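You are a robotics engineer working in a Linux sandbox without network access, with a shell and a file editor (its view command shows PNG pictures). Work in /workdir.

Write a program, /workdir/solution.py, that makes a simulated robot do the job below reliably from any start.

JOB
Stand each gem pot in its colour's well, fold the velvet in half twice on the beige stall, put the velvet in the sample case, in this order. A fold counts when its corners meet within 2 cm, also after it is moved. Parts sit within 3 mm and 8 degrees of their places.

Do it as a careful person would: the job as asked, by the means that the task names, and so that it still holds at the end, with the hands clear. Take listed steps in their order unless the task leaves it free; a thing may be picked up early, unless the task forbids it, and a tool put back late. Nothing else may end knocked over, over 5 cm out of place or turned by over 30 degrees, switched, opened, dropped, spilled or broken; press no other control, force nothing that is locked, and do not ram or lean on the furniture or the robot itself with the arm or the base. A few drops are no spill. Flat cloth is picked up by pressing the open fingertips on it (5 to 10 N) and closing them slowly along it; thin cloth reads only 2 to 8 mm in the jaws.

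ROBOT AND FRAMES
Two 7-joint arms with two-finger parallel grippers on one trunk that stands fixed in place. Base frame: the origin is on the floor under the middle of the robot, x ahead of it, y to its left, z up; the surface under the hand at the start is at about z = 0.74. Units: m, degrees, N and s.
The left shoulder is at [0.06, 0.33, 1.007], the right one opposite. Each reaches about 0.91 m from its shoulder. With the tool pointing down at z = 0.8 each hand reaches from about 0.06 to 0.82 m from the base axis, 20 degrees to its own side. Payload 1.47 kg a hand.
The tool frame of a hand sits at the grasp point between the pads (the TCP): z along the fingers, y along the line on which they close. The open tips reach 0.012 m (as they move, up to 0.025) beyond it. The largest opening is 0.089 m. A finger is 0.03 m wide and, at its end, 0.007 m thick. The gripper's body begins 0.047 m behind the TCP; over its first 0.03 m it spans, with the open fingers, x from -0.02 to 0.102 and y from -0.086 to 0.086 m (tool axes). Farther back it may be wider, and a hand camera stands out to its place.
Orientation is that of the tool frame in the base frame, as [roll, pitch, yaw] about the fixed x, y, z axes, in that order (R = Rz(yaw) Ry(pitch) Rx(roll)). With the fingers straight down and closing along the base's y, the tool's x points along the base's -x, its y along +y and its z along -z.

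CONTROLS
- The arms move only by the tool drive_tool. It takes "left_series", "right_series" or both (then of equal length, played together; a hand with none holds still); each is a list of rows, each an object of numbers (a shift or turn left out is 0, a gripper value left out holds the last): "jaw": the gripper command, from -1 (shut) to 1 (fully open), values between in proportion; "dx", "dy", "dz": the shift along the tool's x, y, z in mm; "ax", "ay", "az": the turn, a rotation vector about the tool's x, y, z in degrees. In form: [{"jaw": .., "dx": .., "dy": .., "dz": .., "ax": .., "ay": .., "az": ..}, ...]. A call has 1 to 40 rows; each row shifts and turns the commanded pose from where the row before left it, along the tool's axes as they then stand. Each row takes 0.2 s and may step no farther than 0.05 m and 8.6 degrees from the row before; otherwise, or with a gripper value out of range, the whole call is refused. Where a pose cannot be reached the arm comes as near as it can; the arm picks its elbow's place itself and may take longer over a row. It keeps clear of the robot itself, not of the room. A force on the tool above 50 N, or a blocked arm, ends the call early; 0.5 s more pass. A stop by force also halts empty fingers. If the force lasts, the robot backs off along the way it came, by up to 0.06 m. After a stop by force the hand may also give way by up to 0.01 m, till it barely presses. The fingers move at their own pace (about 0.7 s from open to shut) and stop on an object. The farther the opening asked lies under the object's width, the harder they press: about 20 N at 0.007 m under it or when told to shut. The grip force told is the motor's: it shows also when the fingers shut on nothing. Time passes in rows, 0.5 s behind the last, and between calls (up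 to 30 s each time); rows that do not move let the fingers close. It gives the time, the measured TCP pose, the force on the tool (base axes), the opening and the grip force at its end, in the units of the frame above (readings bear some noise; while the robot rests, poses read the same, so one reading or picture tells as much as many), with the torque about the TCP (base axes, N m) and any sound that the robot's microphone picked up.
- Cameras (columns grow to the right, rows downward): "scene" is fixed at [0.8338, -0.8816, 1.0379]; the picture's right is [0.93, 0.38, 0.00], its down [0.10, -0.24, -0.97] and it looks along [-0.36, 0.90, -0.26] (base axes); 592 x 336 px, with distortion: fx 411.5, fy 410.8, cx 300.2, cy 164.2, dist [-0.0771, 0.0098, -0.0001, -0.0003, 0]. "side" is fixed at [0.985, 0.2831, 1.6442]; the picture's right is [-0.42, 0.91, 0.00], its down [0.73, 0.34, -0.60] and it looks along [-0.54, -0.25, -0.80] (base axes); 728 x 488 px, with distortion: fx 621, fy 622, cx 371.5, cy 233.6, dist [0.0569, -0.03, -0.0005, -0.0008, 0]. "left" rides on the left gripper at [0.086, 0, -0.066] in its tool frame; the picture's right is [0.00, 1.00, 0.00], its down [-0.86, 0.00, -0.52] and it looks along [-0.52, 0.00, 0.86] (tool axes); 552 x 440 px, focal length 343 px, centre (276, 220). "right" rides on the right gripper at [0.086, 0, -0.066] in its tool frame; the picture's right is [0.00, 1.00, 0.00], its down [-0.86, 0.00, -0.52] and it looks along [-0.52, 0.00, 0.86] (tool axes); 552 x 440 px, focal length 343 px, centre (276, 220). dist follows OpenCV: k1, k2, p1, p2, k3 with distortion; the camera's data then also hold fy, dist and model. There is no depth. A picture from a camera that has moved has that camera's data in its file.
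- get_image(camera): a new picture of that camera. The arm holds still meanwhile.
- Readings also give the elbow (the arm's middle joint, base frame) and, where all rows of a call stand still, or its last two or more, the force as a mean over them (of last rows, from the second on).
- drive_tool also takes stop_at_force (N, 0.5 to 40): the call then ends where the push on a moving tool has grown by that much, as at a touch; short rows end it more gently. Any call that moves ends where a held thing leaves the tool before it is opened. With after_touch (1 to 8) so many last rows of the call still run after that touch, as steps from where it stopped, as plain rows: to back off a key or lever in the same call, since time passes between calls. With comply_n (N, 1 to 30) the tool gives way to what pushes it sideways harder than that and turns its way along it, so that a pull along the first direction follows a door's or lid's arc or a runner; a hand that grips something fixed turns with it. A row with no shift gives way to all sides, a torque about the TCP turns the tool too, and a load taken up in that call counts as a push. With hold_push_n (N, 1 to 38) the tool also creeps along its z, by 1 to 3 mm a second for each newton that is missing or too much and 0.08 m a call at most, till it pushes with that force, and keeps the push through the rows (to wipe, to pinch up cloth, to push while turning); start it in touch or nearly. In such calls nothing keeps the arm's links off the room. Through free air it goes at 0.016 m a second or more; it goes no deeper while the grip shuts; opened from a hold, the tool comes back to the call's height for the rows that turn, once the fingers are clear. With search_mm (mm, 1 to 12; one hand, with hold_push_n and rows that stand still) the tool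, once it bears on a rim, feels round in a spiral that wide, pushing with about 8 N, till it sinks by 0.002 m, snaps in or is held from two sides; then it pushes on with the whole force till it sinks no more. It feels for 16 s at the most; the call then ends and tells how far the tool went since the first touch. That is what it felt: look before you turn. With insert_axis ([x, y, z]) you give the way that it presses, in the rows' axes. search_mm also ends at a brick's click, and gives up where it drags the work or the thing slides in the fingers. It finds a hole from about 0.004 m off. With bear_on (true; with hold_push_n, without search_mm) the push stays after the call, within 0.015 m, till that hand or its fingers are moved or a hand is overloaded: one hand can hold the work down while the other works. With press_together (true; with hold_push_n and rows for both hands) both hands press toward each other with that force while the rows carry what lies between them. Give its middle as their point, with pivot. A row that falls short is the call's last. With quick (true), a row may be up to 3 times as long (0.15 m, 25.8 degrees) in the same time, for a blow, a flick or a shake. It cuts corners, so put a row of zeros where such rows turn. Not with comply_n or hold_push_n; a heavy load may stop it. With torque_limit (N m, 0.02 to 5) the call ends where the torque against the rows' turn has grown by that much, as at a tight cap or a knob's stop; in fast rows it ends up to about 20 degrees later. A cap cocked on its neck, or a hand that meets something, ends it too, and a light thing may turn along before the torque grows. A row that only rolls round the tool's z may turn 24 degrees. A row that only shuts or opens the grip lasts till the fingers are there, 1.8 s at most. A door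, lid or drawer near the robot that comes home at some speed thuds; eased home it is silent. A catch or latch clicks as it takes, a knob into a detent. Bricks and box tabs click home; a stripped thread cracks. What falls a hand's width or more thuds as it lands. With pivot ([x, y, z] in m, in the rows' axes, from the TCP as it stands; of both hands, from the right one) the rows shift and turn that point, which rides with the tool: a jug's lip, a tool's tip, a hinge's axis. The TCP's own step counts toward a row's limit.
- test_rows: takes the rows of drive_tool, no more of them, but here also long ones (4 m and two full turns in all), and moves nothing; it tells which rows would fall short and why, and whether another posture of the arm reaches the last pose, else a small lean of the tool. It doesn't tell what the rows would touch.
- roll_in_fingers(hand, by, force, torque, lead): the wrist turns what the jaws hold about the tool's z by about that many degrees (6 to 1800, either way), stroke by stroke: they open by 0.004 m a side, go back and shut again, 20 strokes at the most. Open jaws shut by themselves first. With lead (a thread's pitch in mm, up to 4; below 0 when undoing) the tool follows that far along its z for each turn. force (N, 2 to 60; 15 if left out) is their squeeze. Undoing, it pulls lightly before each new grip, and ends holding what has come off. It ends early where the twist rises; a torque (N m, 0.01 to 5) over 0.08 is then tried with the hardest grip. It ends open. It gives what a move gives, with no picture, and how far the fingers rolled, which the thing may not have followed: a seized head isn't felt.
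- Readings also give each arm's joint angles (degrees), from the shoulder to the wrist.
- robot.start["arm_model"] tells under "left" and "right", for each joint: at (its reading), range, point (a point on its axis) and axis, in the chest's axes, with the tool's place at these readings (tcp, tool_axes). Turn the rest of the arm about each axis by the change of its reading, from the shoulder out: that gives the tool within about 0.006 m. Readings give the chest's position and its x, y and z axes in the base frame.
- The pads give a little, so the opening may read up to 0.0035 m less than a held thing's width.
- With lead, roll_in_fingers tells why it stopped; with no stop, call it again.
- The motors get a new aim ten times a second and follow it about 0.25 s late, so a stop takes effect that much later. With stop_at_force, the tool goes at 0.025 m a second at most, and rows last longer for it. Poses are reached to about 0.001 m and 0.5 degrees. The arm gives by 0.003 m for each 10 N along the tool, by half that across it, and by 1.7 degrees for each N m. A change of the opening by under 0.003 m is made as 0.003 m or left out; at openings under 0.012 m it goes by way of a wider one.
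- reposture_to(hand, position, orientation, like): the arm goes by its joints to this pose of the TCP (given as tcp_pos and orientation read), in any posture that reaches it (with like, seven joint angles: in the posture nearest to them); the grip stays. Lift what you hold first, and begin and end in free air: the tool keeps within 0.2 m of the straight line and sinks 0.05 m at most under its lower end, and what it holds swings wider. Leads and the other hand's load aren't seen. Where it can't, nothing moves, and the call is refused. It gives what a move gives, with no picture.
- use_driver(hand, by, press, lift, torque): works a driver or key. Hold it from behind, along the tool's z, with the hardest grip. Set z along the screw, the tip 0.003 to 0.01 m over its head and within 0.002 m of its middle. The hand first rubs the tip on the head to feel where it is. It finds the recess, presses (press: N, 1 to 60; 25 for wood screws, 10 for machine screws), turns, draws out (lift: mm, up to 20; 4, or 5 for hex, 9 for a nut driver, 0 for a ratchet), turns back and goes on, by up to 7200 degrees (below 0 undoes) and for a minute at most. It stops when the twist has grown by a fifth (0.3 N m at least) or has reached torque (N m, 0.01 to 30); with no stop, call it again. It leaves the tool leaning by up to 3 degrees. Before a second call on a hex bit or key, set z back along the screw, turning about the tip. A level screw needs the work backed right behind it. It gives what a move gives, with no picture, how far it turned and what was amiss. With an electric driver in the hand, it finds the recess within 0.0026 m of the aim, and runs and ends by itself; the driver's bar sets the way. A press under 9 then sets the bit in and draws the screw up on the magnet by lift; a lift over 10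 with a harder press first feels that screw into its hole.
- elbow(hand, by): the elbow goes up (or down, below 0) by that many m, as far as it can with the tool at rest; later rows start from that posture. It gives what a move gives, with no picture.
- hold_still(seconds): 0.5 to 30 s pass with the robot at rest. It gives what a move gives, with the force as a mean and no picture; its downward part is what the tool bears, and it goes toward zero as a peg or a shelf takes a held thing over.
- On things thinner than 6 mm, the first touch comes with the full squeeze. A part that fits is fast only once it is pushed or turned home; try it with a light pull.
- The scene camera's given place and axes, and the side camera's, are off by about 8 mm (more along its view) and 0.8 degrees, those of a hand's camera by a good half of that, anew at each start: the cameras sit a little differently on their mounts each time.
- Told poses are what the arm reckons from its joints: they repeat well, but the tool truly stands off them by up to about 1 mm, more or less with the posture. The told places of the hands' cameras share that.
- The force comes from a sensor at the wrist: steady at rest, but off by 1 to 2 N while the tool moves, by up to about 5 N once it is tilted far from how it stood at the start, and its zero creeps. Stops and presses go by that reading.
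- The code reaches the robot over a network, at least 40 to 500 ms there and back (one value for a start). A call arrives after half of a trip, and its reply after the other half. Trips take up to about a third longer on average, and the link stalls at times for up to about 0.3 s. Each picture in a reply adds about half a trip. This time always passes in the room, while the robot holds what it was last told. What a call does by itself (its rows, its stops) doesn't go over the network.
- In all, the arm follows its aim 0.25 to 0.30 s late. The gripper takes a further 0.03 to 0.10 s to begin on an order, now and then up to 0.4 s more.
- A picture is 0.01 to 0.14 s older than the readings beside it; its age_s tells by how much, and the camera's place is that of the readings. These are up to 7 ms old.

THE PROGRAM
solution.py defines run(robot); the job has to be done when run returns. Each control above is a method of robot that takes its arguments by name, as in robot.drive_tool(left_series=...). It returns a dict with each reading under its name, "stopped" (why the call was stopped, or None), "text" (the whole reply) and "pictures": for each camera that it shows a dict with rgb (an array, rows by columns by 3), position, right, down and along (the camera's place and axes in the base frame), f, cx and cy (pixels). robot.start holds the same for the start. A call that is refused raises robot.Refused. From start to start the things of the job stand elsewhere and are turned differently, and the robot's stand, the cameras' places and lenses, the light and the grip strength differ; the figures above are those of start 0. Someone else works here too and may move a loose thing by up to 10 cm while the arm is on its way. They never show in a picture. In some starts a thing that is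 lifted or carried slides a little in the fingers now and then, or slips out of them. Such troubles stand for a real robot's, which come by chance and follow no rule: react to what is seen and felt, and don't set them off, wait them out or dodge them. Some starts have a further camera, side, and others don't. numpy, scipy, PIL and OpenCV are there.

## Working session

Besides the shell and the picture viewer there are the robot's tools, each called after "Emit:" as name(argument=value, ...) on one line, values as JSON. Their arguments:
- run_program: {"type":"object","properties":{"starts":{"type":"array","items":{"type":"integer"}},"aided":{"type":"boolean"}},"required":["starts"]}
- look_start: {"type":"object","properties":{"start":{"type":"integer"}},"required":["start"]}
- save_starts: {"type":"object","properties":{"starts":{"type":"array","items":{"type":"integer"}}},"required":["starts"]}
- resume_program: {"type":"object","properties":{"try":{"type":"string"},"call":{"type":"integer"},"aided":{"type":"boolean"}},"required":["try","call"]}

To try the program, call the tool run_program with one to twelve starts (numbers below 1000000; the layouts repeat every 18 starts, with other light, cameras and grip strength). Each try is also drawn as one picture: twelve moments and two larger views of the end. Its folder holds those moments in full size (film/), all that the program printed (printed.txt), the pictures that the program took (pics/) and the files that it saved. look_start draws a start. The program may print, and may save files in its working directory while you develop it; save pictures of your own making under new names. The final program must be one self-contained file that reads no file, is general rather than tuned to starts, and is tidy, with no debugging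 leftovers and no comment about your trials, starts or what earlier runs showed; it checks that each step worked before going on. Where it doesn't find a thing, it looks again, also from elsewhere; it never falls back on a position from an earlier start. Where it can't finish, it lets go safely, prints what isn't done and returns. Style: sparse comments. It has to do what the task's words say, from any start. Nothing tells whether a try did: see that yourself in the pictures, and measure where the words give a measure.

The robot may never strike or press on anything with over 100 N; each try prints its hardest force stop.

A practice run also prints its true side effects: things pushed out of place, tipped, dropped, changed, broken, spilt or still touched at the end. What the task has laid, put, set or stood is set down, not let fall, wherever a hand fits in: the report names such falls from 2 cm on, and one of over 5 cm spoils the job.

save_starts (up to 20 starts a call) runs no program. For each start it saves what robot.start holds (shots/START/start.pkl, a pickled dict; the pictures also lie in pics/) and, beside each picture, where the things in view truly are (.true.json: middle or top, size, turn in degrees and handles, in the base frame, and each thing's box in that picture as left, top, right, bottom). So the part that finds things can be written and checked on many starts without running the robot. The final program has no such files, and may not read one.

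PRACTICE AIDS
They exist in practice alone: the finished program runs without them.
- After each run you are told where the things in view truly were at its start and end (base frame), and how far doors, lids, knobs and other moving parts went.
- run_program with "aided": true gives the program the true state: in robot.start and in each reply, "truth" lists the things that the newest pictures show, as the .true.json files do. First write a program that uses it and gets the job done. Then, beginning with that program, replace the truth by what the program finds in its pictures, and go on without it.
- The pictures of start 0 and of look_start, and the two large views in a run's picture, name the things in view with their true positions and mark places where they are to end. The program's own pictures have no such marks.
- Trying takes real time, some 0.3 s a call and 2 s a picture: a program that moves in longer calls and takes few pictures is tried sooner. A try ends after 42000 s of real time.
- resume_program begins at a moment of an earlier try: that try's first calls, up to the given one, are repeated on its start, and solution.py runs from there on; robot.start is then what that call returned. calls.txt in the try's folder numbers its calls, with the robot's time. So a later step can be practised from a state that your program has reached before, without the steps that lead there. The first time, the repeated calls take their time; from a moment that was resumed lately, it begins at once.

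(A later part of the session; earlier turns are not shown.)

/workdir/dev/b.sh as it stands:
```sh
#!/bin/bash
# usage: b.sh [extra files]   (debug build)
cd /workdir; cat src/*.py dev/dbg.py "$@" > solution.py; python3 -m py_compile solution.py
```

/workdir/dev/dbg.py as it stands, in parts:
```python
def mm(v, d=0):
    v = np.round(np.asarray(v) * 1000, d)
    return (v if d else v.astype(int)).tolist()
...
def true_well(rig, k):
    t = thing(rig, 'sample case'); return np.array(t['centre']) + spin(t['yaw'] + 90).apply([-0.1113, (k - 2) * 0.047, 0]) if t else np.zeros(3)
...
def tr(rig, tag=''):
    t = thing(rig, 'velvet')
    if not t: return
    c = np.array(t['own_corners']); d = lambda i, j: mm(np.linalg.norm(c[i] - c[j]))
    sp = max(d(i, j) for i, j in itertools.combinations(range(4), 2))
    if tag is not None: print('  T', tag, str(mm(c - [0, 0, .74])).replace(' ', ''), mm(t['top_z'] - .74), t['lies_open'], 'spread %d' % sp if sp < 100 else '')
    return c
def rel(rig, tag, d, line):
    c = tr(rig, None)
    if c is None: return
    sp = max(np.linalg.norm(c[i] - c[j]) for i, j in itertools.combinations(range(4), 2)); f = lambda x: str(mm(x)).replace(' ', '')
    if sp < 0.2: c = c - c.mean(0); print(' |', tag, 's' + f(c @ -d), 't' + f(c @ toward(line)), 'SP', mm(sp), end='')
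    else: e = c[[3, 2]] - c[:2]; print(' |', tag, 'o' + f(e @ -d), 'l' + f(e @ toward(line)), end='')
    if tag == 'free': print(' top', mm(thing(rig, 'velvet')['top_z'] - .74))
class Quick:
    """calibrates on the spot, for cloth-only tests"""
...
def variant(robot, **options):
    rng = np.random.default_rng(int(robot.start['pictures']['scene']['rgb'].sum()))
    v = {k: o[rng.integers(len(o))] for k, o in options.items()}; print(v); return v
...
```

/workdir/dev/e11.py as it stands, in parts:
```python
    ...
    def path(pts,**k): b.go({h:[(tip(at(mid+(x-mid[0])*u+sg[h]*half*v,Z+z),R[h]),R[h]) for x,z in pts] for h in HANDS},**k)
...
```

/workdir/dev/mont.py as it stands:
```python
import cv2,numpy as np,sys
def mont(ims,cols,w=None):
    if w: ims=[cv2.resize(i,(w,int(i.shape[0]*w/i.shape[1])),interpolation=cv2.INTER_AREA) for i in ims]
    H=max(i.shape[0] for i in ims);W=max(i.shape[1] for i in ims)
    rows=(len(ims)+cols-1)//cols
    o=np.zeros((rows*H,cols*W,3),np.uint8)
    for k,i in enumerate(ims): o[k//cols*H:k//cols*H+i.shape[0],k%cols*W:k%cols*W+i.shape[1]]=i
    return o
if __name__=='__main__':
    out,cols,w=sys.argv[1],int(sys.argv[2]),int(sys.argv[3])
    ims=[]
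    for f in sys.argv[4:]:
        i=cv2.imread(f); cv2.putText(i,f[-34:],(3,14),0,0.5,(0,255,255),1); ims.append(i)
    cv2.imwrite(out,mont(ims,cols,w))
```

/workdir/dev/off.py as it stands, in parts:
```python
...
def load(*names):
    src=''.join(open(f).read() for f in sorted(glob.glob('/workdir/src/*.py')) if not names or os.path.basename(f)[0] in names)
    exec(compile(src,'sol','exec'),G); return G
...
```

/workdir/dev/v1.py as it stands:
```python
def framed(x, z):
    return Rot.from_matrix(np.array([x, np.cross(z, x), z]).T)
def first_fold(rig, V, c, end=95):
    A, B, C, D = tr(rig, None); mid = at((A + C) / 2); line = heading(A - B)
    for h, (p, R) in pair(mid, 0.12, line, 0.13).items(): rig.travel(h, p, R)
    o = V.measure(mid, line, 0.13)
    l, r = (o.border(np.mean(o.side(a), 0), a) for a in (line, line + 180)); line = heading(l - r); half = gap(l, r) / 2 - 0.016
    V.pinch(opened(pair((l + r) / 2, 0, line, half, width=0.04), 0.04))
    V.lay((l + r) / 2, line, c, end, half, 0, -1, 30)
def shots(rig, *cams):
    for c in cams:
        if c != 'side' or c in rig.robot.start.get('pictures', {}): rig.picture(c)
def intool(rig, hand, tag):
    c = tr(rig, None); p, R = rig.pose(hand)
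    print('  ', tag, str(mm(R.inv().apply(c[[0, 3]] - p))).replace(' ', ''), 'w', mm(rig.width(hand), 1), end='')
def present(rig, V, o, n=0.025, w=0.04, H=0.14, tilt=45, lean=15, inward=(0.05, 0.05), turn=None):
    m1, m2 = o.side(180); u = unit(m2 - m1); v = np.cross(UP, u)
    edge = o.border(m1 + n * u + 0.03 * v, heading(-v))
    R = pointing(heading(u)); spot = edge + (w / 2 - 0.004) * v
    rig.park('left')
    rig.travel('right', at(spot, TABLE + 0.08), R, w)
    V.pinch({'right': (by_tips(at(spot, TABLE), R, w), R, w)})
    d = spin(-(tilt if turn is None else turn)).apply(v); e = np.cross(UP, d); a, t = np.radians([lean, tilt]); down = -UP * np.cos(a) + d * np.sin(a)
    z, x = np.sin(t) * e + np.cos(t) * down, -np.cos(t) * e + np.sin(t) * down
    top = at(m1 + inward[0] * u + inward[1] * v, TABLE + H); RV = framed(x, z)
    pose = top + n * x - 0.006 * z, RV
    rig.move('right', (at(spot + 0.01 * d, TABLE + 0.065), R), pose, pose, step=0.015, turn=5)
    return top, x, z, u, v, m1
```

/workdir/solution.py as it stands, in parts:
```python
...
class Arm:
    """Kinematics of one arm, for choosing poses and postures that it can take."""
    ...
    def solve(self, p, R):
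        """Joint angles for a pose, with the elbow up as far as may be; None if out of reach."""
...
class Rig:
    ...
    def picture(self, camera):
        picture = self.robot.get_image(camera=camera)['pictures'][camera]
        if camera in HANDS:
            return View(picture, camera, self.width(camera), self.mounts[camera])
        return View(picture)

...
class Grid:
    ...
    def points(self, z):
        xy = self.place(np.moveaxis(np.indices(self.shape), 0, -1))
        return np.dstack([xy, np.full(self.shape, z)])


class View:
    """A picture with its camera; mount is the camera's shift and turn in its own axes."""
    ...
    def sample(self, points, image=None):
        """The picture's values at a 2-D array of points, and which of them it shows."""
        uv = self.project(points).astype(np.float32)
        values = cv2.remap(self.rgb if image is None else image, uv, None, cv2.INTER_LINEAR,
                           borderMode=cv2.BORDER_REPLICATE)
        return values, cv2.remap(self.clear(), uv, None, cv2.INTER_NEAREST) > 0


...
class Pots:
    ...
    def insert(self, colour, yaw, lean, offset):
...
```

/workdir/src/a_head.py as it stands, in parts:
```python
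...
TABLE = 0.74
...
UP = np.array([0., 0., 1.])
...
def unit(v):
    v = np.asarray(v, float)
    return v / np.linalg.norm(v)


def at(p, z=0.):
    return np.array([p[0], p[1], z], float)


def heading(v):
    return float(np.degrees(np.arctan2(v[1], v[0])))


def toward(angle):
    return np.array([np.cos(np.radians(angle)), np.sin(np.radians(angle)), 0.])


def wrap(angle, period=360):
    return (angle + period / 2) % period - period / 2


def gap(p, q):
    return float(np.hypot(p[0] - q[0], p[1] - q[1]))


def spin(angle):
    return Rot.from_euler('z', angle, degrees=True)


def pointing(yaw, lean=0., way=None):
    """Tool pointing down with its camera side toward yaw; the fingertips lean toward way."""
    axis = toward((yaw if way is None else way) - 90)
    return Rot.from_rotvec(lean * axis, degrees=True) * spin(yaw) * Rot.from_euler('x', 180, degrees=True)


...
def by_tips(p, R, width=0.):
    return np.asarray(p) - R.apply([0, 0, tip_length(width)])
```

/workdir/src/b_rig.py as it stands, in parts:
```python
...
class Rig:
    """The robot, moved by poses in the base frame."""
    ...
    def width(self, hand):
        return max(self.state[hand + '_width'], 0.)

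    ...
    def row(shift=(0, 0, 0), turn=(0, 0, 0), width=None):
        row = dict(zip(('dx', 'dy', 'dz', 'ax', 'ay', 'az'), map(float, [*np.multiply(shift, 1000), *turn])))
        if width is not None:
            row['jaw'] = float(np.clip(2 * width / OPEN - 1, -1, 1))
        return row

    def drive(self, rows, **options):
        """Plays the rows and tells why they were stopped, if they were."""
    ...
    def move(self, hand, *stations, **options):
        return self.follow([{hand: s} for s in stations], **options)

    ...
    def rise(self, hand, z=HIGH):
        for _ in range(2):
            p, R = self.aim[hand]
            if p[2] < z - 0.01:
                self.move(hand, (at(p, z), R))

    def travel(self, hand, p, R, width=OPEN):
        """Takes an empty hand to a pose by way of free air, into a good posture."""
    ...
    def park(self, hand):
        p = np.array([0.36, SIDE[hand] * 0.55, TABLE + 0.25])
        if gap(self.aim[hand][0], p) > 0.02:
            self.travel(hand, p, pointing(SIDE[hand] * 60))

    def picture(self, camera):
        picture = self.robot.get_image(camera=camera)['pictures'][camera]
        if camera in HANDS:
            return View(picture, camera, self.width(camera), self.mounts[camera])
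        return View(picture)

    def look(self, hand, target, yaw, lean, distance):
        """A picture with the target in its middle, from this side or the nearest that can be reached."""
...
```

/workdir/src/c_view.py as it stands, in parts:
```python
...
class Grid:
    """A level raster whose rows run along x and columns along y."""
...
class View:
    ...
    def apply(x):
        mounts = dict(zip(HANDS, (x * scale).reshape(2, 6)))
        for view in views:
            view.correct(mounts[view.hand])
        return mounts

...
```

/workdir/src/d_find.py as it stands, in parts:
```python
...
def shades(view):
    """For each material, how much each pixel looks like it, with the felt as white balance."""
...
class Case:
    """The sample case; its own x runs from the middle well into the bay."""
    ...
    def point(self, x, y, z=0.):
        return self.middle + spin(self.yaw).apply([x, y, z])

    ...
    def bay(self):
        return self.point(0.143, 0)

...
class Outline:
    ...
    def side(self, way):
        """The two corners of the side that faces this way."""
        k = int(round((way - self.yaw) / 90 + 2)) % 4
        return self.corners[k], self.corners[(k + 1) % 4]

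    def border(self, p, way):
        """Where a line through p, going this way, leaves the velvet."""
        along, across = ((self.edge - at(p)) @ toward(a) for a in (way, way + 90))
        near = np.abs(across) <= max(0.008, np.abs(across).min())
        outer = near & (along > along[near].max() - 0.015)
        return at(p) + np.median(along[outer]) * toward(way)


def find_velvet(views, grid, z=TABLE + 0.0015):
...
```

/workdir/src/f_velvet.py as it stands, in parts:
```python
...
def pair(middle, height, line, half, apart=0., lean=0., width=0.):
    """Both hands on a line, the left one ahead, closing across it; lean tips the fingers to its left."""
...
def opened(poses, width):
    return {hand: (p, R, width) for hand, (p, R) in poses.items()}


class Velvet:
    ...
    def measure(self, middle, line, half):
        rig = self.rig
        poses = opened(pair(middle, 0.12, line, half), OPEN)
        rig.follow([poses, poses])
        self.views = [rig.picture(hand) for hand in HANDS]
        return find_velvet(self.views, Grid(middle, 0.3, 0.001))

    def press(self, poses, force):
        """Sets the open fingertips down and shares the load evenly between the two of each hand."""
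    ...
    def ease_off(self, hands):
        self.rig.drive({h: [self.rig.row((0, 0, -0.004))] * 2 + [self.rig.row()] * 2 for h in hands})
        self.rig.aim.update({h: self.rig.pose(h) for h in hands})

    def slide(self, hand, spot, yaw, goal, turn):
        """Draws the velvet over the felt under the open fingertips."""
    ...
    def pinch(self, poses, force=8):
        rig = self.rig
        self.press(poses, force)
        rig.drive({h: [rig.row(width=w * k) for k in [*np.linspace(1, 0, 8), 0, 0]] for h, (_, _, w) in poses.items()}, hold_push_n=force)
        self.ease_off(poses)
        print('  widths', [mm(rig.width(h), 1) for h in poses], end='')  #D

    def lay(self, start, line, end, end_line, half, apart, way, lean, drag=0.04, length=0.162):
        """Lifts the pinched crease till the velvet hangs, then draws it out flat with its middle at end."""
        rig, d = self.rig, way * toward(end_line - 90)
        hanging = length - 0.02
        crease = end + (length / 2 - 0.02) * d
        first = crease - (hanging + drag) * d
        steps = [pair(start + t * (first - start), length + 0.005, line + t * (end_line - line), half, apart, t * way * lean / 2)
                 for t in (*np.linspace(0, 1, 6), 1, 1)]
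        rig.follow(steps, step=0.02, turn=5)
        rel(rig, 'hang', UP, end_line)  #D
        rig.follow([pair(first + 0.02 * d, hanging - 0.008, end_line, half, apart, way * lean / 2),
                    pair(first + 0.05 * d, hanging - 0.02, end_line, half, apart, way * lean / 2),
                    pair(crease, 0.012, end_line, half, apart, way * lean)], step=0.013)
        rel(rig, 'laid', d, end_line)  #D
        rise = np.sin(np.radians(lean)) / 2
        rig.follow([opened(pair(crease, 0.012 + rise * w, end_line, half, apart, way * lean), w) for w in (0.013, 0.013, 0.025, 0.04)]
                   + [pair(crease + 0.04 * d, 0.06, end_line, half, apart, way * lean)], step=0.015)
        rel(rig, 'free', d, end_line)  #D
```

View /workdir/dev/m.png

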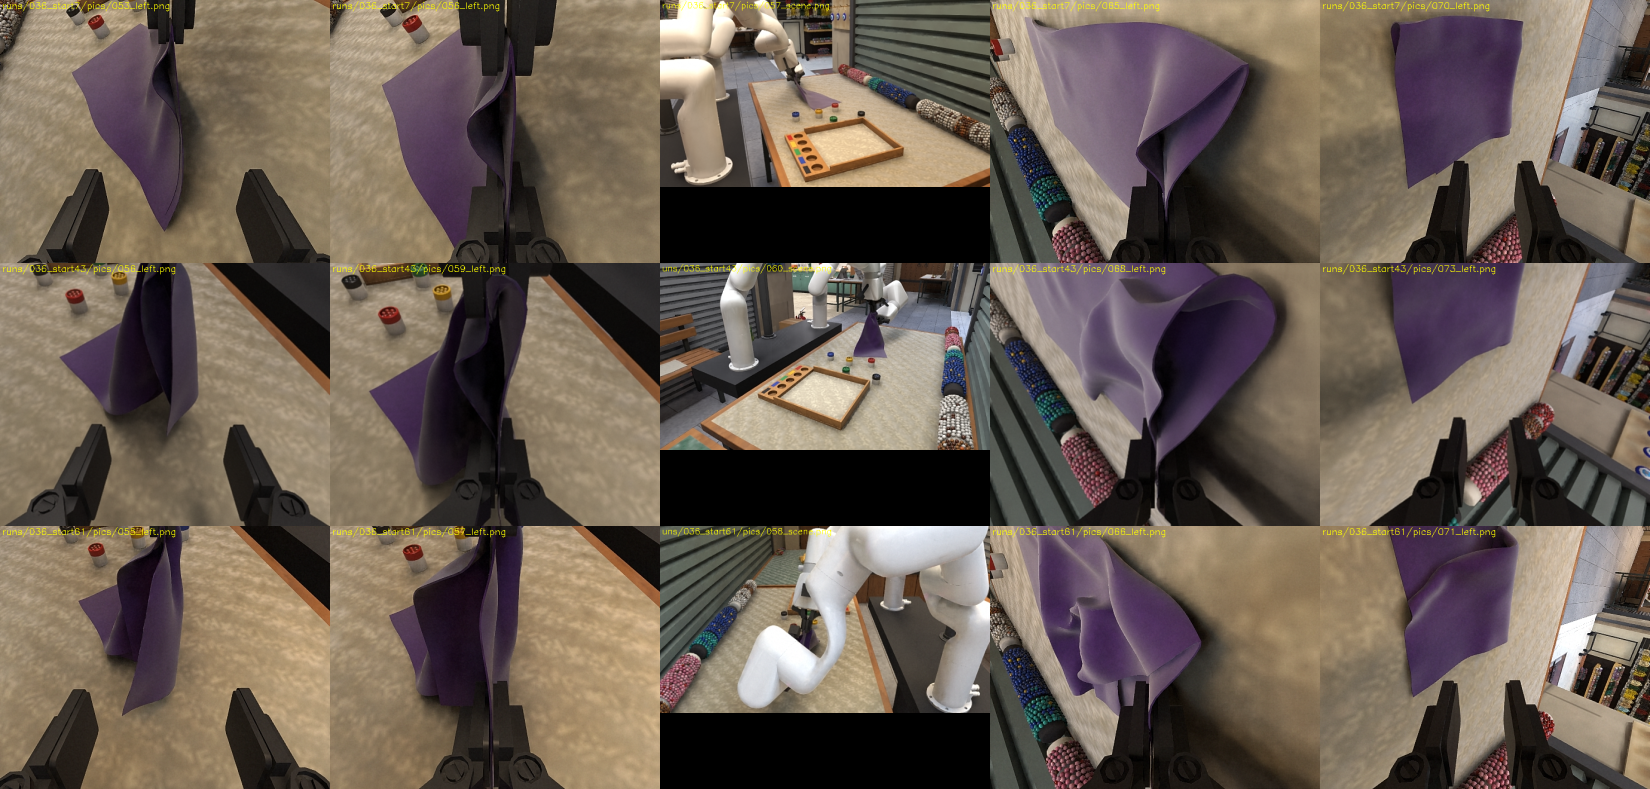

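```bash
cd /workdir && python3 - <<'E'
import re
s=open('dev/v1.py').read()
s=s.replace("""    V.pinch({'right': (by_tips(at(spot, TABLE), R, w), R, w)})
""","""    scoop(rig, V, 'right', spot, R, w, v); rel(rig, 'pinched', -v, heading(-u))
""")
s+='''
def scoop(rig, V, hand, spot, R, w, inward, force=8, follow=0.6):
    V.press({hand: (by_tips(at(spot, TABLE), R, w), R, w)}, force)
    n = int(w / 0.0032); step = R.inv().apply(inward) * follow * w / n
    rig.drive({hand: [rig.row(step, width=w * (1 - (k + 1) / n)) for k in range(n)] + [rig.row(width=0)] * 2}, hold_push_n=force)
    V.ease_off([hand]); print('  scooped', mm(rig.width(hand), 1), end='')
'''
open('dev/v1.py','w').write(s)
E
cat > dev/r8.py <<'E'
def run(robot):
    rig = Rig(robot); V = Velvet(Quick(rig)); c = np.array([0.53, 0.12, 0])
    k = variant(robot, n=[0.022, 0.045], w=[0.03, 0.042], w2=[0.045, 0.06])
    first_fold(rig, V, c, 100)
    o = V.measure(c, 100, 0.13)
    top, x, z, u, v, m1 = present(rig, V, o, H=0.12, tilt=25, lean=20, inward=(0.02, 0.02), n=k['n'], w=k['w']); intool(rig, 'right', 'presented')
    grip = spin(180); tilt = Rot.from_rotvec(-10 * np.cross(z, x), degrees=True); x, z = tilt.apply(x), tilt.apply(z)
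    RL = framed(z, x) * grip; g = 0.09
    print(rig.travel('left', by_tips(top + g * z - 0.05 * x, RL), RL, 0.05), end=''); shots(rig, 'left')
    rig.move('left', *[(by_tips(top + g * z + 0.025 * x, RL), RL, w) for w in (0.05, 0.05, 0.035, 0.02, 0, 0)], step=0.015); intool(rig, 'left', 'taken')
    rig.grip(['right'], 0.03); p, R = rig.aim['right']; rig.move('right', (p - 0.04 * z + 0.04 * u, R), step=0.02); rig.park('right')
    def hold(p, h, lean, u, w=0):
        R = pointing(heading(u) + 90, lean, heading(u)) * grip; return by_tips(at(p, TABLE + h), R, w), R
    p = m1 + g * v - 0.125 * u
    rig.move('left', hold(p + 0.145 * u, 0.09, 20, u), hold(p + 0.045 * u, 0.05, 40, u), hold(p, 0.012, 50, u), hold(p, 0.012, 50, u), step=0.013, turn=5); print(); rel(rig, 'flat', -v, heading(-u)); shots(rig, 'left')
    T = tr(rig, None); a, b = at(T[[0, 3]].mean(0)), at(T[1:3].mean(0)); m = unit(b - a)
    q = p + 2 * (((a + b) / 2 - p) @ m) * m; u2 = 2 * (u @ m) * m - u; print(' yaw', round(heading(u2) - heading(u), 1), end='')
    rig.move('left', hold((p + q) / 2, 0.125, 0, m), hold(q, 0.014, -50, u2), hold(q, 0.014, -50, u2), step=0.013, turn=5); rel(rig, 'down', -u, heading(v))
    rig.move('left', *[(*hold(q, 0.014 + 0.38 * w, -50, u2, w), w) for w in (0.013, 0.013, 0.025)], hold(q + 0.045 * u2, 0.04, -50, u2, 0.025), step=0.013); rig.rise('left'); rel(rig, 'free', -u, heading(v)); shots(rig, 'left')
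    c = q - 0.055 * u; c2 = np.array([0.48, 0.08, 0])
    V.slide('left', c + 0.02 * u, -60, c2, 120); rig.park('left'); u, v = spin(120).apply([u, v]); rel(rig, 'slid', -u, heading(v))
    rig.travel('right', at(c2, 0.88), pointing(-45)); o = find_velvet([rig.picture('right')], Grid(c2, 0.3, 0.001), TABLE + 0.01)
    edge = o.border(o.middle, heading(-u)); w = k['w2']; spot = edge + (w / 2 - 0.005) * u; R = pointing(heading(-v))
    rig.travel('right', at(spot, TABLE + 0.09), R, w); scoop(rig, V, 'right', spot, R, w, u); shots(rig, 'right'); rel(rig, 'pinched', -u, heading(v))
    def one(p, h, lean, w=0):
        R = pointing(heading(-v), lean, heading(u)); return by_tips(at(p, TABLE + h), R, w), R
    d = -u; L = 0.15; first = spot - 0.14 * d; end = first + (L + 0.02) * d
    rig.move('right', one(first, L, 15), one(first, L, 15), one(first, L, 15), step=0.02); print(); rel(rig, 'hang', UP, heading(v))
    rig.move('right', one(first + 0.02 * d, L - 0.028, 15), one(first + 0.05 * d, L - 0.04, 15), one(end, 0.012, 40), step=0.013); rel(rig, 'laid', d, heading(v))
    rig.move('right', *[(*one(end, 0.012 + 0.3 * x, 40), x) for x in (0.013, 0.013, 0.025, 0.04)], one(end + 0.04 * d, 0.06, 40), step=0.015); rel(rig, 'free', d, heading(v))
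    rig.travel('right', at(end + 0.06 * u, 0.88), pointing(-45)); shots(rig, 'right')
E
sed -i "s/rel(rig, 'hang', UP, end_line)  #D/pass  #D/; s/rel(rig, 'laid', d, end_line)  #D/pass  #D/" src/f_velvet.py
dev/b.sh dev/v1.py dev/r8.py
```

```text
(no output)
```

Emit:
run_program(starts=[7,25,43,61,79], aided=true)

```text
start 7: the program ran to its end; ended at 177 s after 84 calls; force stops 0; side effects: none; picture: runs/037_start7/film.png
truly, at the start (base frame, m): red gem pot middle [0.553, -0.074, 0.757], turned -138.0 degrees; yellow gem pot middle [0.466, -0.109, 0.757], turned 13.0 degrees; green gem pot middle [0.491, -0.2, 0.757], turned -8.0 degrees; blue gem pot middle [0.371, -0.101, 0.757], turned 75.0 degrees; black gem pot middle [0.612, -0.198, 0.757], turned -77.0 degrees; velvet middle [0.481, 0.211, 0.74], its own corners [[0.383, 0.426, 0.741], [0.272, 0.122, 0.741], [0.573, 0.006, 0.741], [0.684, 0.309, 0.741]], 100% lying open; beige stall top [0.585, -0.04, 0.74], turned -90.0 degrees; sample case top [0.48, -0.355, 0.746], turned -90.0 degrees; sample case middle [0.448, -0.355, 0.755], turned -90.0 degrees
truly, at the end (base frame, m): red gem pot middle [0.553, -0.074, 0.757], turned -138.0 degrees; yellow gem pot middle [0.466, -0.109, 0.757], turned 13.0 degrees; green gem pot middle [0.491, -0.2, 0.757], turned -8.0 degrees; blue gem pot middle [0.371, -0.101, 0.757], turned 75.0 degrees; black gem pot middle [0.612, -0.198, 0.757], turned -77.0 degrees; velvet middle [0.42, -0.004, 0.751], its own corners [[0.445, 0.125, 0.743], [0.436, 0.092, 0.74], [0.436, 0.101, 0.741], [0.34, 0.024, 0.764]], 25% lying open; beige stall top [0.585, -0.04, 0.74], turned -90.0 degrees; sample case top [0.48, -0.355, 0.746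], turned -90.0 degrees; sample case middle [0.448, -0.355, 0.755], turned -90.0 degrees; bracelet roll middle [0.87, -0.04, 0.776], turned -91.0 degrees
{'n': 0.045, 'w': 0.042, 'w2': 0.06}
  widths [1.9, 1.9] | free o[-2,-1] l[-8,-8] top 18
  scooped 2.9 | pinched o[-3,-2] l[-9,-8]   presented [[-79,12,146],[-11,-15,136]] w 1.9True   taken [[-51,4,-12],[-33,-23,57]] w 1.6
 | flat o[-1,-1] l[-105,-6] yaw 5.3 | down s[66,10,17,-92] t[7,2,1,-11] SP 159   astray left [581, 33, 796] [-11, 41, -15] 0.1
 | free s[62,14,21,-98] t[6,3,2,-11] SP 163 top 52
 | slid s[62,14,21,-96] t[5,1,0,-7] SP 160  scooped 12.0 | pinched s[50,3,11,-64] t[6,0,-1,-5] SP 118
 | hang s[39,31,33,-103] t[11,-8,-4,1] SP 143 | laid s[44,17,22,-83] t[12,-8,-1,-3] SP 132 | free s[49,21,27,-96] t[12,-8,-1,-3] SP 147 top 36

start 25: the program ran to its end; ended at 182 s after 82 calls; force stops 0; side effects: none; picture: runs/037_start25/film.png
truly, at the start (base frame, m): red gem pot middle [0.553, -0.074, 0.757], turned -138.0 degrees; yellow gem pot middle [0.466, -0.109, 0.757], turned 13.0 degrees; green gem pot middle [0.491, -0.2, 0.757], turned -8.0 degrees; blue gem pot middle [0.371, -0.101, 0.757], turned 75.0 degrees; black gem pot middle [0.612, -0.199, 0.757], turned -77.0 degrees; velvet middle [0.481, 0.211, 0.74], its own corners [[0.383, 0.426, 0.741], [0.272, 0.122, 0.741], [0.573, 0.005, 0.741], [0.684, 0.309, 0.741]], 100% lying open; beige stall top [0.585, -0.04, 0.74], turned -90.0 degrees; sample case top [0.48, -0.355, 0.746], turned -90.0 degrees; sample case middle [0.448, -0.355, 0.755], turned -90.0 degrees
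truly, at the end (base frame, m): red gem pot middle [0.553, -0.074, 0.757], turned -138.0 degrees; yellow gem pot middle [0.466, -0.109, 0.757], turned 13.0 degrees; green gem pot middle [0.491, -0.2, 0.757], turned -8.0 degrees; blue gem pot middle [0.371, -0.101, 0.757], turned 75.0 degrees; black gem pot middle [0.612, -0.199, 0.757], turned -77.0 degrees; velvet middle [0.43, 0.033, 0.747], its own corners [[0.436, 0.142, 0.746], [0.446, 0.137, 0.741], [0.451, 0.138, 0.742], [0.447, 0.135, 0.743]], 26% lying open; beige stall top [0.585, -0.04, 0.74], turned -90.0 degrees; sample case top [0.48, -0.355, 0.746], turned -90.0 degrees; sample case middle [0.448, -0.355, 0.755], turned -90.0 degrees; bracelet roll middle [0.87, -0.04, 0.776], turned -91.0 degrees
{'n': 0.045, 'w': 0.03, 'w2': 0.06}
  widths [2.0, 2.0] | free o[0,-2] l[-6,-6] top 16
  scooped 2.0 | pinched o[-2,-3] l[-6,-5]   presented [[-72,-12,162],[-60,-9,155]] w 2.0True   taken [[-69,-12,0],[-60,-10,11]] w 2.0
 | flat o[-15,-3] l[-4,-5] yaw -8.9 | down s[2,-1,3,-4] t[7,1,-1,-7] SP 16 | free s[0,0,3,-3] t[7,0,-1,-6] SP 14 top 27
 | slid s[-1,0,4,-3] t[9,-1,-3,-6] SP 16  scooped 11.2 | pinched s[-2,0,4,-2] t[10,-1,-3,-6] SP 16
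 | hang s[-8,6,4,-3] t[8,0,-5,-3] SP 19 | laid s[-5,0,5,-1] t[10,-1,-4,-4] SP 17 | free s[-4,0,5,0] t[9,-1,-4,-4] SP 16 top 35

start 43: the program ran to its end; ended at 179 s after 84 calls; force stops 0; side effects: none; picture: runs/037_start43/film.png
truly, at the start (base frame, m): red gem pot middle [0.553, -0.074, 0.757], turned -138.0 degrees; yellow gem pot middle [0.466, -0.109, 0.757], turned 13.0 degrees; green gem pot middle [0.491, -0.2, 0.757], turned -8.0 degrees; blue gem pot middle [0.371, -0.101, 0.757], turned 75.0 degrees; black gem pot middle [0.612, -0.199, 0.757], turned -77.0 degrees; velvet middle [0.481, 0.211, 0.74], its own corners [[0.383, 0.426, 0.741], [0.272, 0.122, 0.741], [0.573, 0.005, 0.741], [0.684, 0.309, 0.741]], 100% lying open; beige stall top [0.585, -0.04, 0.74], turned -90.0 degrees; sample case top [0.48, -0.355, 0.746], turned -90.0 degrees; sample case middle [0.448, -0.355, 0.755], turned -90.0 degrees
truly, at the end (base frame, m): red gem pot middle [0.553, -0.074, 0.757], turned -138.0 degrees; yellow gem pot middle [0.466, -0.109, 0.757], turned 13.0 degrees; green gem pot middle [0.491, -0.2, 0.757], turned -8.0 degrees; blue gem pot middle [0.371, -0.101, 0.757], turned 75.0 degrees; black gem pot middle [0.612, -0.199, 0.757], turned -77.0 degrees; velvet middle [0.444, 0.035, 0.744], its own corners [[0.43, 0.141, 0.744], [0.461, 0.146, 0.741], [0.47, 0.148, 0.742], [0.442, 0.133, 0.743]], 30% lying open; beige stall top [0.585, -0.04, 0.74], turned -90.0 degrees; sample case top [0.48, -0.355, 0.746], turned -90.0 degrees; sample case middle [0.448, -0.355, 0.755], turned -90.0 degrees; bracelet roll middle [0.87, -0.04, 0.776], turned -91.0 degrees
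{'n': 0.022, 'w': 0.03, 'w2': 0.045}
  widths [2.0, 2.0] | free o[-1,0] l[-7,-7] top 17
  scooped 2.0 | pinched o[-1,0] l[-6,-6]   presented [[-53,-9,164],[-44,-10,154]] w 2.0True   taken [[-70,-9,-3],[-59,-6,6]] w 2.0
 | flat o[-14,-1] l[-9,-6] yaw -1.1 | down s[0,-1,5,-4] t[9,0,-1,-7] SP 24 | free s[0,-2,4,-2] t[8,0,-1,-6] SP 14 top 29
 | slid s[0,-2,4,-2] t[8,-1,-2,-6] SP 15  scooped 4.5 | pinched s[-7,4,10,-7] t[9,-2,-2,-5] SP 20
 | hang s[-18,15,17,-13] t[13,-4,-6,-2] SP 42 | laid s[-16,10,19,-12] t[13,-4,-8,-1] SP 41 | free s[-16,10,19,-12] t[13,-4,-8,-1] SP 41 top 27

start 61: the program ran to its end; ended at 187 s after 82 calls; force stops 0; side effects: none; picture: runs/037_start61/film.png
truly, at the start (base frame, m): red gem pot middle [0.553, -0.074, 0.757], turned -138.0 degrees; yellow gem pot middle [0.466, -0.109, 0.757], turned 13.0 degrees; green gem pot middle [0.491, -0.2, 0.757], turned -8.0 degrees; blue gem pot middle [0.371, -0.101, 0.757], turned 75.0 degrees; black gem pot middle [0.612, -0.199, 0.757], turned -77.0 degrees; velvet middle [0.481, 0.211, 0.74], its own corners [[0.383, 0.426, 0.741], [0.272, 0.122, 0.741], [0.573, 0.005, 0.741], [0.684, 0.309, 0.741]], 100% lying open; beige stall top [0.585, -0.04, 0.74], turned -90.0 degrees; sample case top [0.48, -0.355, 0.746], turned -90.0 degrees; sample case middle [0.448, -0.355, 0.755], turned -90.0 degrees
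truly, at the end (base frame, m): red gem pot middle [0.553, -0.074, 0.757], turned -138.0 degrees; yellow gem pot middle [0.466, -0.109, 0.757], turned 13.0 degrees; green gem pot middle [0.491, -0.2, 0.757], turned -8.0 degrees; blue gem pot middle [0.371, -0.101, 0.757], turned 75.0 degrees; black gem pot middle [0.612, -0.199, 0.757], turned -77.0 degrees; velvet middle [0.439, 0.028, 0.745], its own corners [[0.437, 0.147, 0.741], [0.459, 0.131, 0.741], [0.46, 0.129, 0.743], [0.466, 0.124, 0.743]], 26% lying open; beige stall top [0.585, -0.04, 0.74], turned -90.0 degrees; sample case top [0.48, -0.355, 0.746], turned -90.0 degrees; sample case middle [0.448, -0.355, 0.755], turned -90.0 degrees; bracelet roll middle [0.87, -0.04, 0.776], turned -91.0 degrees
{'n': 0.022, 'w': 0.03, 'w2': 0.06}
  widths [2.0, 2.0] | free o[-2,-3] l[-7,-7] top 18
  scooped 2.7 | pinched o[-9,-3] l[-7,-5]   presented [[-54,-13,160],[-47,-9,144]] w 2.7True   taken [[-65,1,-7],[-49,-9,-1]] w 2.0
 | flat o[-20,-2] l[-13,-2] yaw -0.5 | down s[3,-3,0,0] t[11,1,-1,-11] SP 24 | free s[3,-4,-2,2] t[11,0,-1,-10] SP 21 top 28
 | slid s[3,-3,-1,2] t[12,-1,-3,-9] SP 21  scooped 4.4 | pinched s[-2,-1,0,3] t[14,-1,-3,-10] SP 24
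 | hang s[-10,6,2,3] t[24,-4,-7,-13] SP 41 | laid s[-6,2,1,3] t[23,-4,-5,-14] SP 38 | free s[-6,2,1,3] t[23,-4,-6,-13] SP 37 top 27

start 79: the program ran to its end; ended at 180 s after 83 calls; force stops 0; side effects: none; picture: runs/037_start79/film.png
truly, at the start (base frame, m): red gem pot middle [0.553, -0.074, 0.757], turned -138.0 degrees; yellow gem pot middle [0.466, -0.109, 0.757], turned 13.0 degrees; green gem pot middle [0.491, -0.2, 0.757], turned -8.0 degrees; blue gem pot middle [0.371, -0.101, 0.757], turned 75.0 degrees; black gem pot middle [0.612, -0.199, 0.757], turned -77.0 degrees; velvet middle [0.481, 0.211, 0.74], its own corners [[0.383, 0.426, 0.741], [0.272, 0.122, 0.741], [0.573, 0.005, 0.741], [0.684, 0.309, 0.741]], 100% lying open; beige stall top [0.585, -0.04, 0.74], turned -90.0 degrees; sample case top [0.48, -0.355, 0.746], turned -90.0 degrees; sample case middle [0.448, -0.355, 0.755], turned -90.0 degrees
truly, at the end (base frame, m): red gem pot middle [0.553, -0.074, 0.757], turned -138.0 degrees; yellow gem pot middle [0.466, -0.109, 0.757], turned 13.0 degrees; green gem pot middle [0.491, -0.2, 0.757], turned -8.0 degrees; blue gem pot middle [0.371, -0.101, 0.757], turned 75.0 degrees; black gem pot middle [0.612, -0.199, 0.757], turned -77.0 degrees; velvet middle [0.454, 0.03, 0.748], its own corners [[0.416, 0.121, 0.745], [0.44, 0.12, 0.741], [0.454, 0.128, 0.741], [0.453, 0.12, 0.743]], 26% lying open; beige stall top [0.585, -0.04, 0.74], turned -90.0 degrees; sample case top [0.48, -0.355, 0.746], turned -90.0 degrees; sample case middle [0.448, -0.355, 0.755], turned -90.0 degrees; bracelet roll middle [0.87, -0.04, 0.776], turned -91.0 degrees
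{'n': 0.022, 'w': 0.042, 'w2': 0.045}
  widths [2.0, 2.0] | free o[1,-3] l[-7,-6] top 16
  scooped 2.0 | pinched o[-19,-3] l[-7,-4]   presented [[-57,1,160],[-30,13,105]] w 2.0True   taken [[-69,3,-8],[-10,0,8]] w 2.0
 | flat o[-63,-1] l[-16,4] yaw 7.2 | down s[1,3,0,-4] t[34,0,-2,-32] SP 66   astray left [574, 72, 796] [-4, 13, -3] 0.5
 | free s[0,2,-1,-1] t[30,-1,-2,-27] SP 57 top 27
 | slid s[0,2,-2,0] t[31,-3,-4,-25] SP 56  scooped 10.8 | pinched s[0,2,-1,-1] t[28,-2,-5,-22] SP 50
 | hang s[-5,6,8,-11] t[0,-2,-1,3] SP 41 | laid s[-21,-1,14,8] t[15,-2,-4,-9] SP 40 | free s[-20,-2,14,8] t[15,-1,-4,-10] SP 39 top 37
```

```bash
cd /workdir && cat > dev/t_edge.py <<'E'
import pickle,sys,json,glob
sys.path.insert(0,'.'); sys.path.insert(0,'dev')
from solution import *
from mont import mont
ims=[]
for s in range(18):
    st=pickle.load(open(f'shots/{s}/start.pkl','rb'))
    T=[t for f in glob.glob(f'shots/{s}/pics/*.true.json') for t in json.load(open(f))['things'] if t['name']=='beige stall']
    t=T[0]; print(s,t['top'],t['size'],t['yaw'],end='; ')
    v=View(st['pictures']['side']); g=Grid((t['top'][0]-.05,t['top'][1]+0.55),(0.4,0.35),0.003)
    im,seen=v.sample(g.points(TABLE)); im=(im*seen[...,None]).astype(np.uint8)[::-1,::-1,::-1].copy()
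    cv2.putText(im,str(s),(3,14),0,0.5,(0,255,255),1); ims.append(im)
cv2.imwrite('dev/m.png',mont(ims,6))
E
python3 dev/t_edge.py
```

```text
0 [0.735, 0.01, 0.74] [1.21, 0.69] -90.0; 1 [0.585, 0.01, 0.74] [1.21, 0.69] -90.0; 2 [0.635, 0.01, 0.74] [1.21, 0.69] -90.0; 3 [0.735, 0.01, 0.74] [1.21, 0.69] -90.0; 4 [0.635, 0.01, 0.74] [1.21, 0.69] -90.0; 5 [0.585, -0.09, 0.74] [1.21, 0.69] -90.0; 6 [0.585, 0.06, 0.74] [1.21, 0.69] -90.0; 7 [0.585, -0.04, 0.74] [1.21, 0.69] -90.0; 8 [0.585, 0.01, 0.74] [1.21, 0.69] -90.0; 9 [0.635, 0.01, 0.74] [1.21, 0.69] -90.0; 10 [0.635, 0.11, 0.74] [1.21, 0.69] -90.0; 11 [0.685, -0.04, 0.74] [1.21, 0.69] -90.0; 12 [0.535, -0.04, 0.74] [1.21, 0.69] -90.0; 13 [0.585, 0.01, 0.74] [1.21, 0.69] -90.0; 14 [0.585, 0.06, 0.74] [1.21, 0.69] -90.0; 15 [0.535, -0.04, 0.74] [1.21, 0.69] -90.0; 16 [0.735, 0.01, 0.74] [1.21, 0.69] -90.0; 17 [0.685, 0.06, 0.74] [1.21, 0.69] -90.0; 
```

View /workdir/dev/m.png

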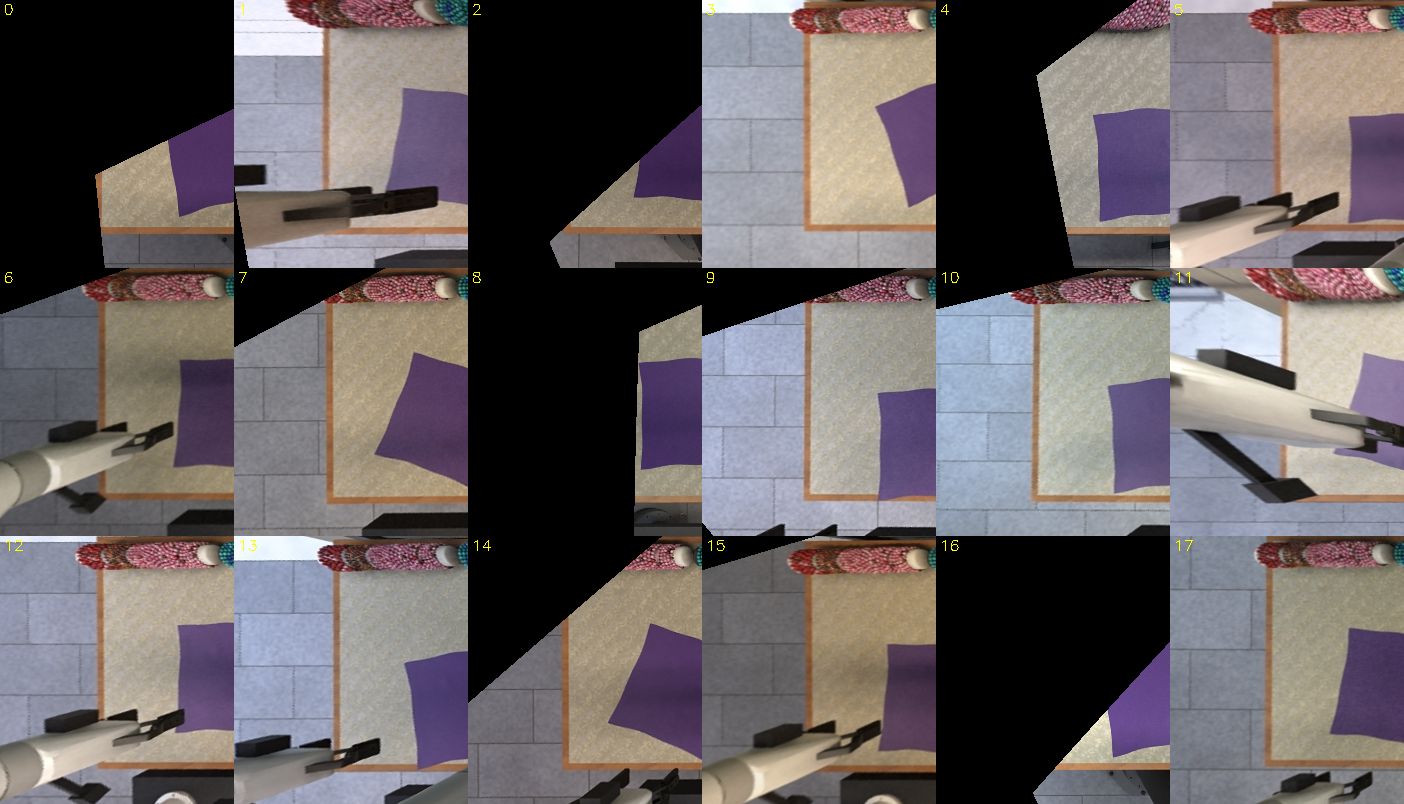

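```bash
cd /workdir && cat > dev/t_reach.py <<'E'
import pickle,sys
sys.path.insert(0,'.')
from solution import *
st=pickle.load(open('shots/0/start.pkl','rb')); arm=Arm(st['arm_model']['left'],np.array(st['chest position']))
print(st['arm_model']['left']['range'])
def q(p,lean,cam=-1,way=-90):
    R=pointing(way+90*cam,lean,way); j=arm.solve(by_tips(np.array(p),R),R); return None if j is None else np.round(j).astype(int).tolist()
for xe,yc in [(.39,-.305),(.29,-.205),(.34,-.255),(.34,-.355),(.24,-.405),(.19,-.355)]:
    print(xe,yc); x=max(xe+.115,.36)
    for cam in(-1,1):
      for lean in (75,65,55,45,35):
        a,b=q((x,yc+.92+.05,.74),lean,cam),q((x,yc+.92+.03,.92),lean,cam)
        if a and b: print('  edge',cam,lean,a); break
    print('  end',q((x,yc+.92-.27,.755),-50))
    for lean in (20,35,50,65,80):
        a=q((xe+.24-.04,yc-.085+.035*np.sin(np.radians(lean)),.91),lean)
        if a: print('  bay',lean,a); break
    print('  laid',q((xe+.24-.04,yc+.05,.76),35))
E
python3 dev/t_reach.py
```

```text
[[-175.0, 175.0], [-116.0, 118.0], [-175.0, 175.0], [-3.0, 181.0], [-175.0, 175.0], [-95.0, 178.0], [-175.0, 175.0]]
0.39 -0.305
  edge -1 45 [-50, 67, 0, 51, 27, 98, 125]
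  edge 1 45 [-50, 67, 0, 51, 27, 98, -55]
  end [21, 30, 0, 120, -52, 65, -122]
  laid [42, 63, 0, 59, 41, 40, -166]
0.29 -0.205
  edge -1 35 [-60, 61, 0, 58, 17, 92, 116]
  edge 1 35 [-60, 61, 0, 58, 17, 92, -64]
  end [9, 15, 0, 145, -66, 56, -115]
  bay 20 [51, 46, 0, 61, 15, 58, -135]
  laid [13, 42, 34, 109, 24, 14, -167]
0.34 -0.255
  edge -1 45 [-56, 72, 0, 42, 24, 104, 122]
  edge 1 45 [-56, 72, 0, 42, 24, 104, -58]
  end [16, 22, 0, 133, -58, 60, -118]
  bay 35 [48, 55, 0, 52, 30, 50, -147]
  laid [16, 54, 34, 90, 5, 21, -151]
0.34 -0.355
  edge -1 65 [-55, 71, 0, 55, 34, 111, 120]
  edge 1 65 [-55, 71, 0, 55, 34, 111, -60]
  end [29, 27, 0, 124, -47, 67, -117]
  laid [48, 63, 0, 60, 40, 36, -161]
0.24 -0.405
  edge -1 75 [-60, 61, 0, 81, 30, 108, 109]
  edge 1 75 [-60, 61, 0, 81, 30, 108, -71]
  end [42, 21, 0, 134, -38, 69, -110]
  bay 50 [60, 67, 0, 39, 41, 35, -146]
  laid [58, 58, 0, 71, 42, 27, -156]
0.19 -0.355
  edge -1 75 [-63, 70, 0, 63, 30, 116, 112]
  edge 1 75 [-63, 70, 0, 63, 30, 116, -68]
  end [36, 17, 0, 141, -43, 65, -110]
  bay 35 [63, 53, 0, 57, 24, 41, -131]
  laid [61, 45, 0, 93, 57, 19, -170]
```

```bash
cd /workdir && python3 - <<'E'
s=open('src/d_find.py').read()
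s+='''

class Rim:
    """An edge of the stall: a point on it and the way that leads out over it."""

    def __init__(self, point, way):
        self.point, self.way, self.out = at(point), way, toward(way)

    def beyond(self, p):
        return (np.asarray(p) - self.point) @ self.out

    def crossing(self, p, way):
        return at(p) - self.beyond(at(p)) / (toward(way) @ self.out) * toward(way)


def find_rim(view, way):
    """The stall's edge that faces about this way: where the felt's wooden border ends."""
    s = shades(view)
    points = Grid(view.eye, 0.4, 0.002).points(TABLE)
    step = np.ones(points.shape[:2], bool)
    for offset, image in ((-0.04, s['felt'] + s['velvet']), (-0.004, s['wood']), (0.004, 1 - s['wood'] - s['felt'] - s['velvet'])):
        like, seen = view.sample(points + offset * toward(way), image)
        step &= seen & (like > 0.5)
    points, on = points[step], []
    for angle in range(way - 12, way + 13):
        along = points @ toward(angle)
        counts, bins = np.histogram(along, np.arange(-1.2, 1.2, 0.004))
        on = max(on, points[np.abs(along - bins[np.argmax(counts)] - 0.002) < 0.008], key=len)
    if len(on) < 150:
        return None
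    along = np.linalg.svd(on - on.mean(0), full_matrices=False)[2][0]
    return Rim(on.mean(0), way + wrap(heading(along) - 90 - way, 180))
'''
open('src/d_find.py','w').write(s)
E
cat > dev/v2.py <<'E'
def first_fold(rig, V, c, end=95):
    A, B, C, D = tr(rig, None); mid = at((A + C) / 2); line = heading(A - B)
    for h, (p, R) in pair(mid, 0.12, line, 0.13).items(): rig.travel(h, p, R)
    o = V.measure(mid, line, 0.13)
    l, r = (o.border(np.mean(o.side(a), 0), a) for a in (line, line + 180)); line = heading(l - r); half = gap(l, r) / 2 - 0.016
    V.pinch(opened(pair((l + r) / 2, 0, line, half, width=0.04), 0.04))
    V.lay((l + r) / 2, line, c, end, half, 0, -1, 30)
def shots(rig, *cams):
    for c in cams:
        if c != 'side' or c in rig.robot.start.get('pictures', {}): rig.picture(c)
def under(p, height, way, lean, width=0.):
    R = pointing(way + 90, lean, way)
    across = R.apply([0, 1, 0]); across *= np.sign(across[2])
    return by_tips(at(p, TABLE + height) + width / 2 * across, R, width), R, width
def take(rig, hand, rim, p, way, lean):
    u = toward(way); q = rim.crossing(p, way) - (0.003 + 0.015 * abs(np.tan(np.radians(way - rim.way)))) * u
    print(' travel', rig.travel(hand, *under(q - 0.02 * u, 0.13, way, lean - 25, 0.07)), end='')
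    rig.move(hand, under(q - 0.05 * u, 0.02, way, lean - 12, 0.07), under(q - 0.045 * u, -0.03, way, lean - 10, 0.07), under(q, -0.035, way, lean, 0.07), step=0.02); shots(rig, hand)
    rig.move(hand, under(q, -0.01, way, lean, 0.04), *[under(q, 0.002, way, lean, w) for w in (0.025, 0.014, 0, 0, 0)], step=0.008); shots(rig, hand)
    print(' took', mm(rig.width(hand), 1), end='')
    return q
def inspect(rig, hand, c, dist=0.3, z=TABLE + 0.0015):
    views = rig.look(hand, c, 0, 25, dist)
    return find_velvet(views, Grid(c, 0.3, 0.001), z), views[0]
E
cat > dev/r9.py <<'E'
def run(robot):
    rig = Rig(robot); V = Velvet(Quick(rig)); c = np.array([0.53, 0.17, 0]); case = Case(true_well(rig, 2), 0)
    k = variant(robot, yaw=[0, 20], over=[0.03, 0.04])
    view = rig.look('left', case.point(0.02, 0.82), 0, 20, 0.4)[0]; near, end = find_rim(view, 180), find_rim(view, 90)
    print(mm(near.point - case.middle), round(near.way, 1), mm(end.point - case.middle), round(end.way, 1))
    corner = near.crossing(end.point, end.way + 90)
    first_fold(rig, V, c, 95)
    o = V.measure(c, 95, 0.13); rig.park('right')
    way = end.way - 180 + k['yaw']; u, v = toward(way), toward(way + 90); length = gap(*o.side(0))
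    a, m = o.side(90); grip = o.border(a + 0.07 * unit(m - a), o.yaw + 90); turn = way + 90 - o.yaw
    goal = corner - 0.115 * near.out - k['over'] * u
    c = goal + spin(turn).apply(o.middle - grip)
    V.slide('left', o.middle, o.yaw, c, turn)
    o, view = inspect(rig, 'left', c + 0.05 * v - 0.05 * u, 0.32); T = tr(rig, None); rel(rig, 'slid', -v, way + 180)
    b, a = o.side(way + 90); print(' seen a', mm(a - T[0]), 'b', mm(b - T[2]), 'len', mm(length), mm(gap(a, b)), end='')
    a = a + (length - gap(a, b)) / (-u @ end.out) * end.out; m = unit(b - a); way = heading(m); u, v = m, toward(way + 90)
    p = take(rig, 'left', end, a - 0.07 * v, way, 55); print(' b moved', mm(tr(rig, None)[2] - T[2])); rel(rig, 'held', -v, way + 180)
    q = p + 2 * (((a + b) / 2 - p) @ m) * m
    rig.move('left', under((p + q) / 2, 0.125, way, 0), under(q, 0.014, way, -50), under(q, 0.014, way, -50), step=0.013, turn=5); rel(rig, 'down', -u, heading(v))
    rig.move('left', *[under(q, 0.014, way, -50, w) for w in (0.013, 0.013, 0.02)], under(q + 0.045 * u, 0.03, way, -50, 0.02), step=0.013); rig.rise('left'); rel(rig, 'free', -u, heading(v))
    o, view = inspect(rig, 'left', b - 0.07 * (u + v), 0.25)
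    stack = min(o.corners, key=lambda x: gap(x, b)); grip = o.border(stack - 0.05 * v - 0.03 * u, way)
    way2 = end.way - 180 + k['yaw']; turn = way2 + 180 - way; u, v = toward(way2), toward(way2 + 90)
    goal = corner - 0.135 * near.out - k['over'] * u; spot = o.middle + 0.015 * toward(way); c = goal + spin(turn).apply(spot - grip)
    V.slide('left', spot, way, c, turn)
    o, view = inspect(rig, 'left', c, 0.25); rel(rig, 'slid', u, way2 - 90)
    p = take(rig, 'left', end, goal, way2, 55); rel(rig, 'held', u, way2 - 90); print()
    w3 = case.yaw - 90; u3 = toward(w3); e = case.bay() - 0.05 * u3 - (0.03 + 0.015) * toward(case.yaw)
    rig.move('left', under(p + 0.05 * u, 0.11, way2, 30), under(p + 0.13 * u, 0.19, way2, 20), under(e + 0.11 * u3, 0.18, w3, 45), under(e + 0.11 * u3, 0.18, w3, 45), step=0.025); rel(rig, 'hang', u3, w3 - 90); shots(rig, 'left', 'scene')
    rig.move('left', under(e + 0.11 * u3, 0.125, w3, 45), under(e, 0.022, w3, 38), under(e, 0.022, w3, 38), step=0.013); rel(rig, 'laid', u3, w3 - 90); shots(rig, 'left')
    rig.move('left', *[under(e, 0.022, w3, 38, w) for w in (0.013, 0.013, 0.02)], under(e - 0.03 * u3, 0.04, w3, 38, 0.02), under(e - 0.06 * u3, 0.09, w3, 38, 0.02), step=0.01); rel(rig, 'free', u3, w3 - 90)
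    rig.park('left'); inspect(rig, 'right', case.bay(), 0.3)
E
dev/b.sh dev/v2.py dev/r9.py
```

```text
(no output)
```

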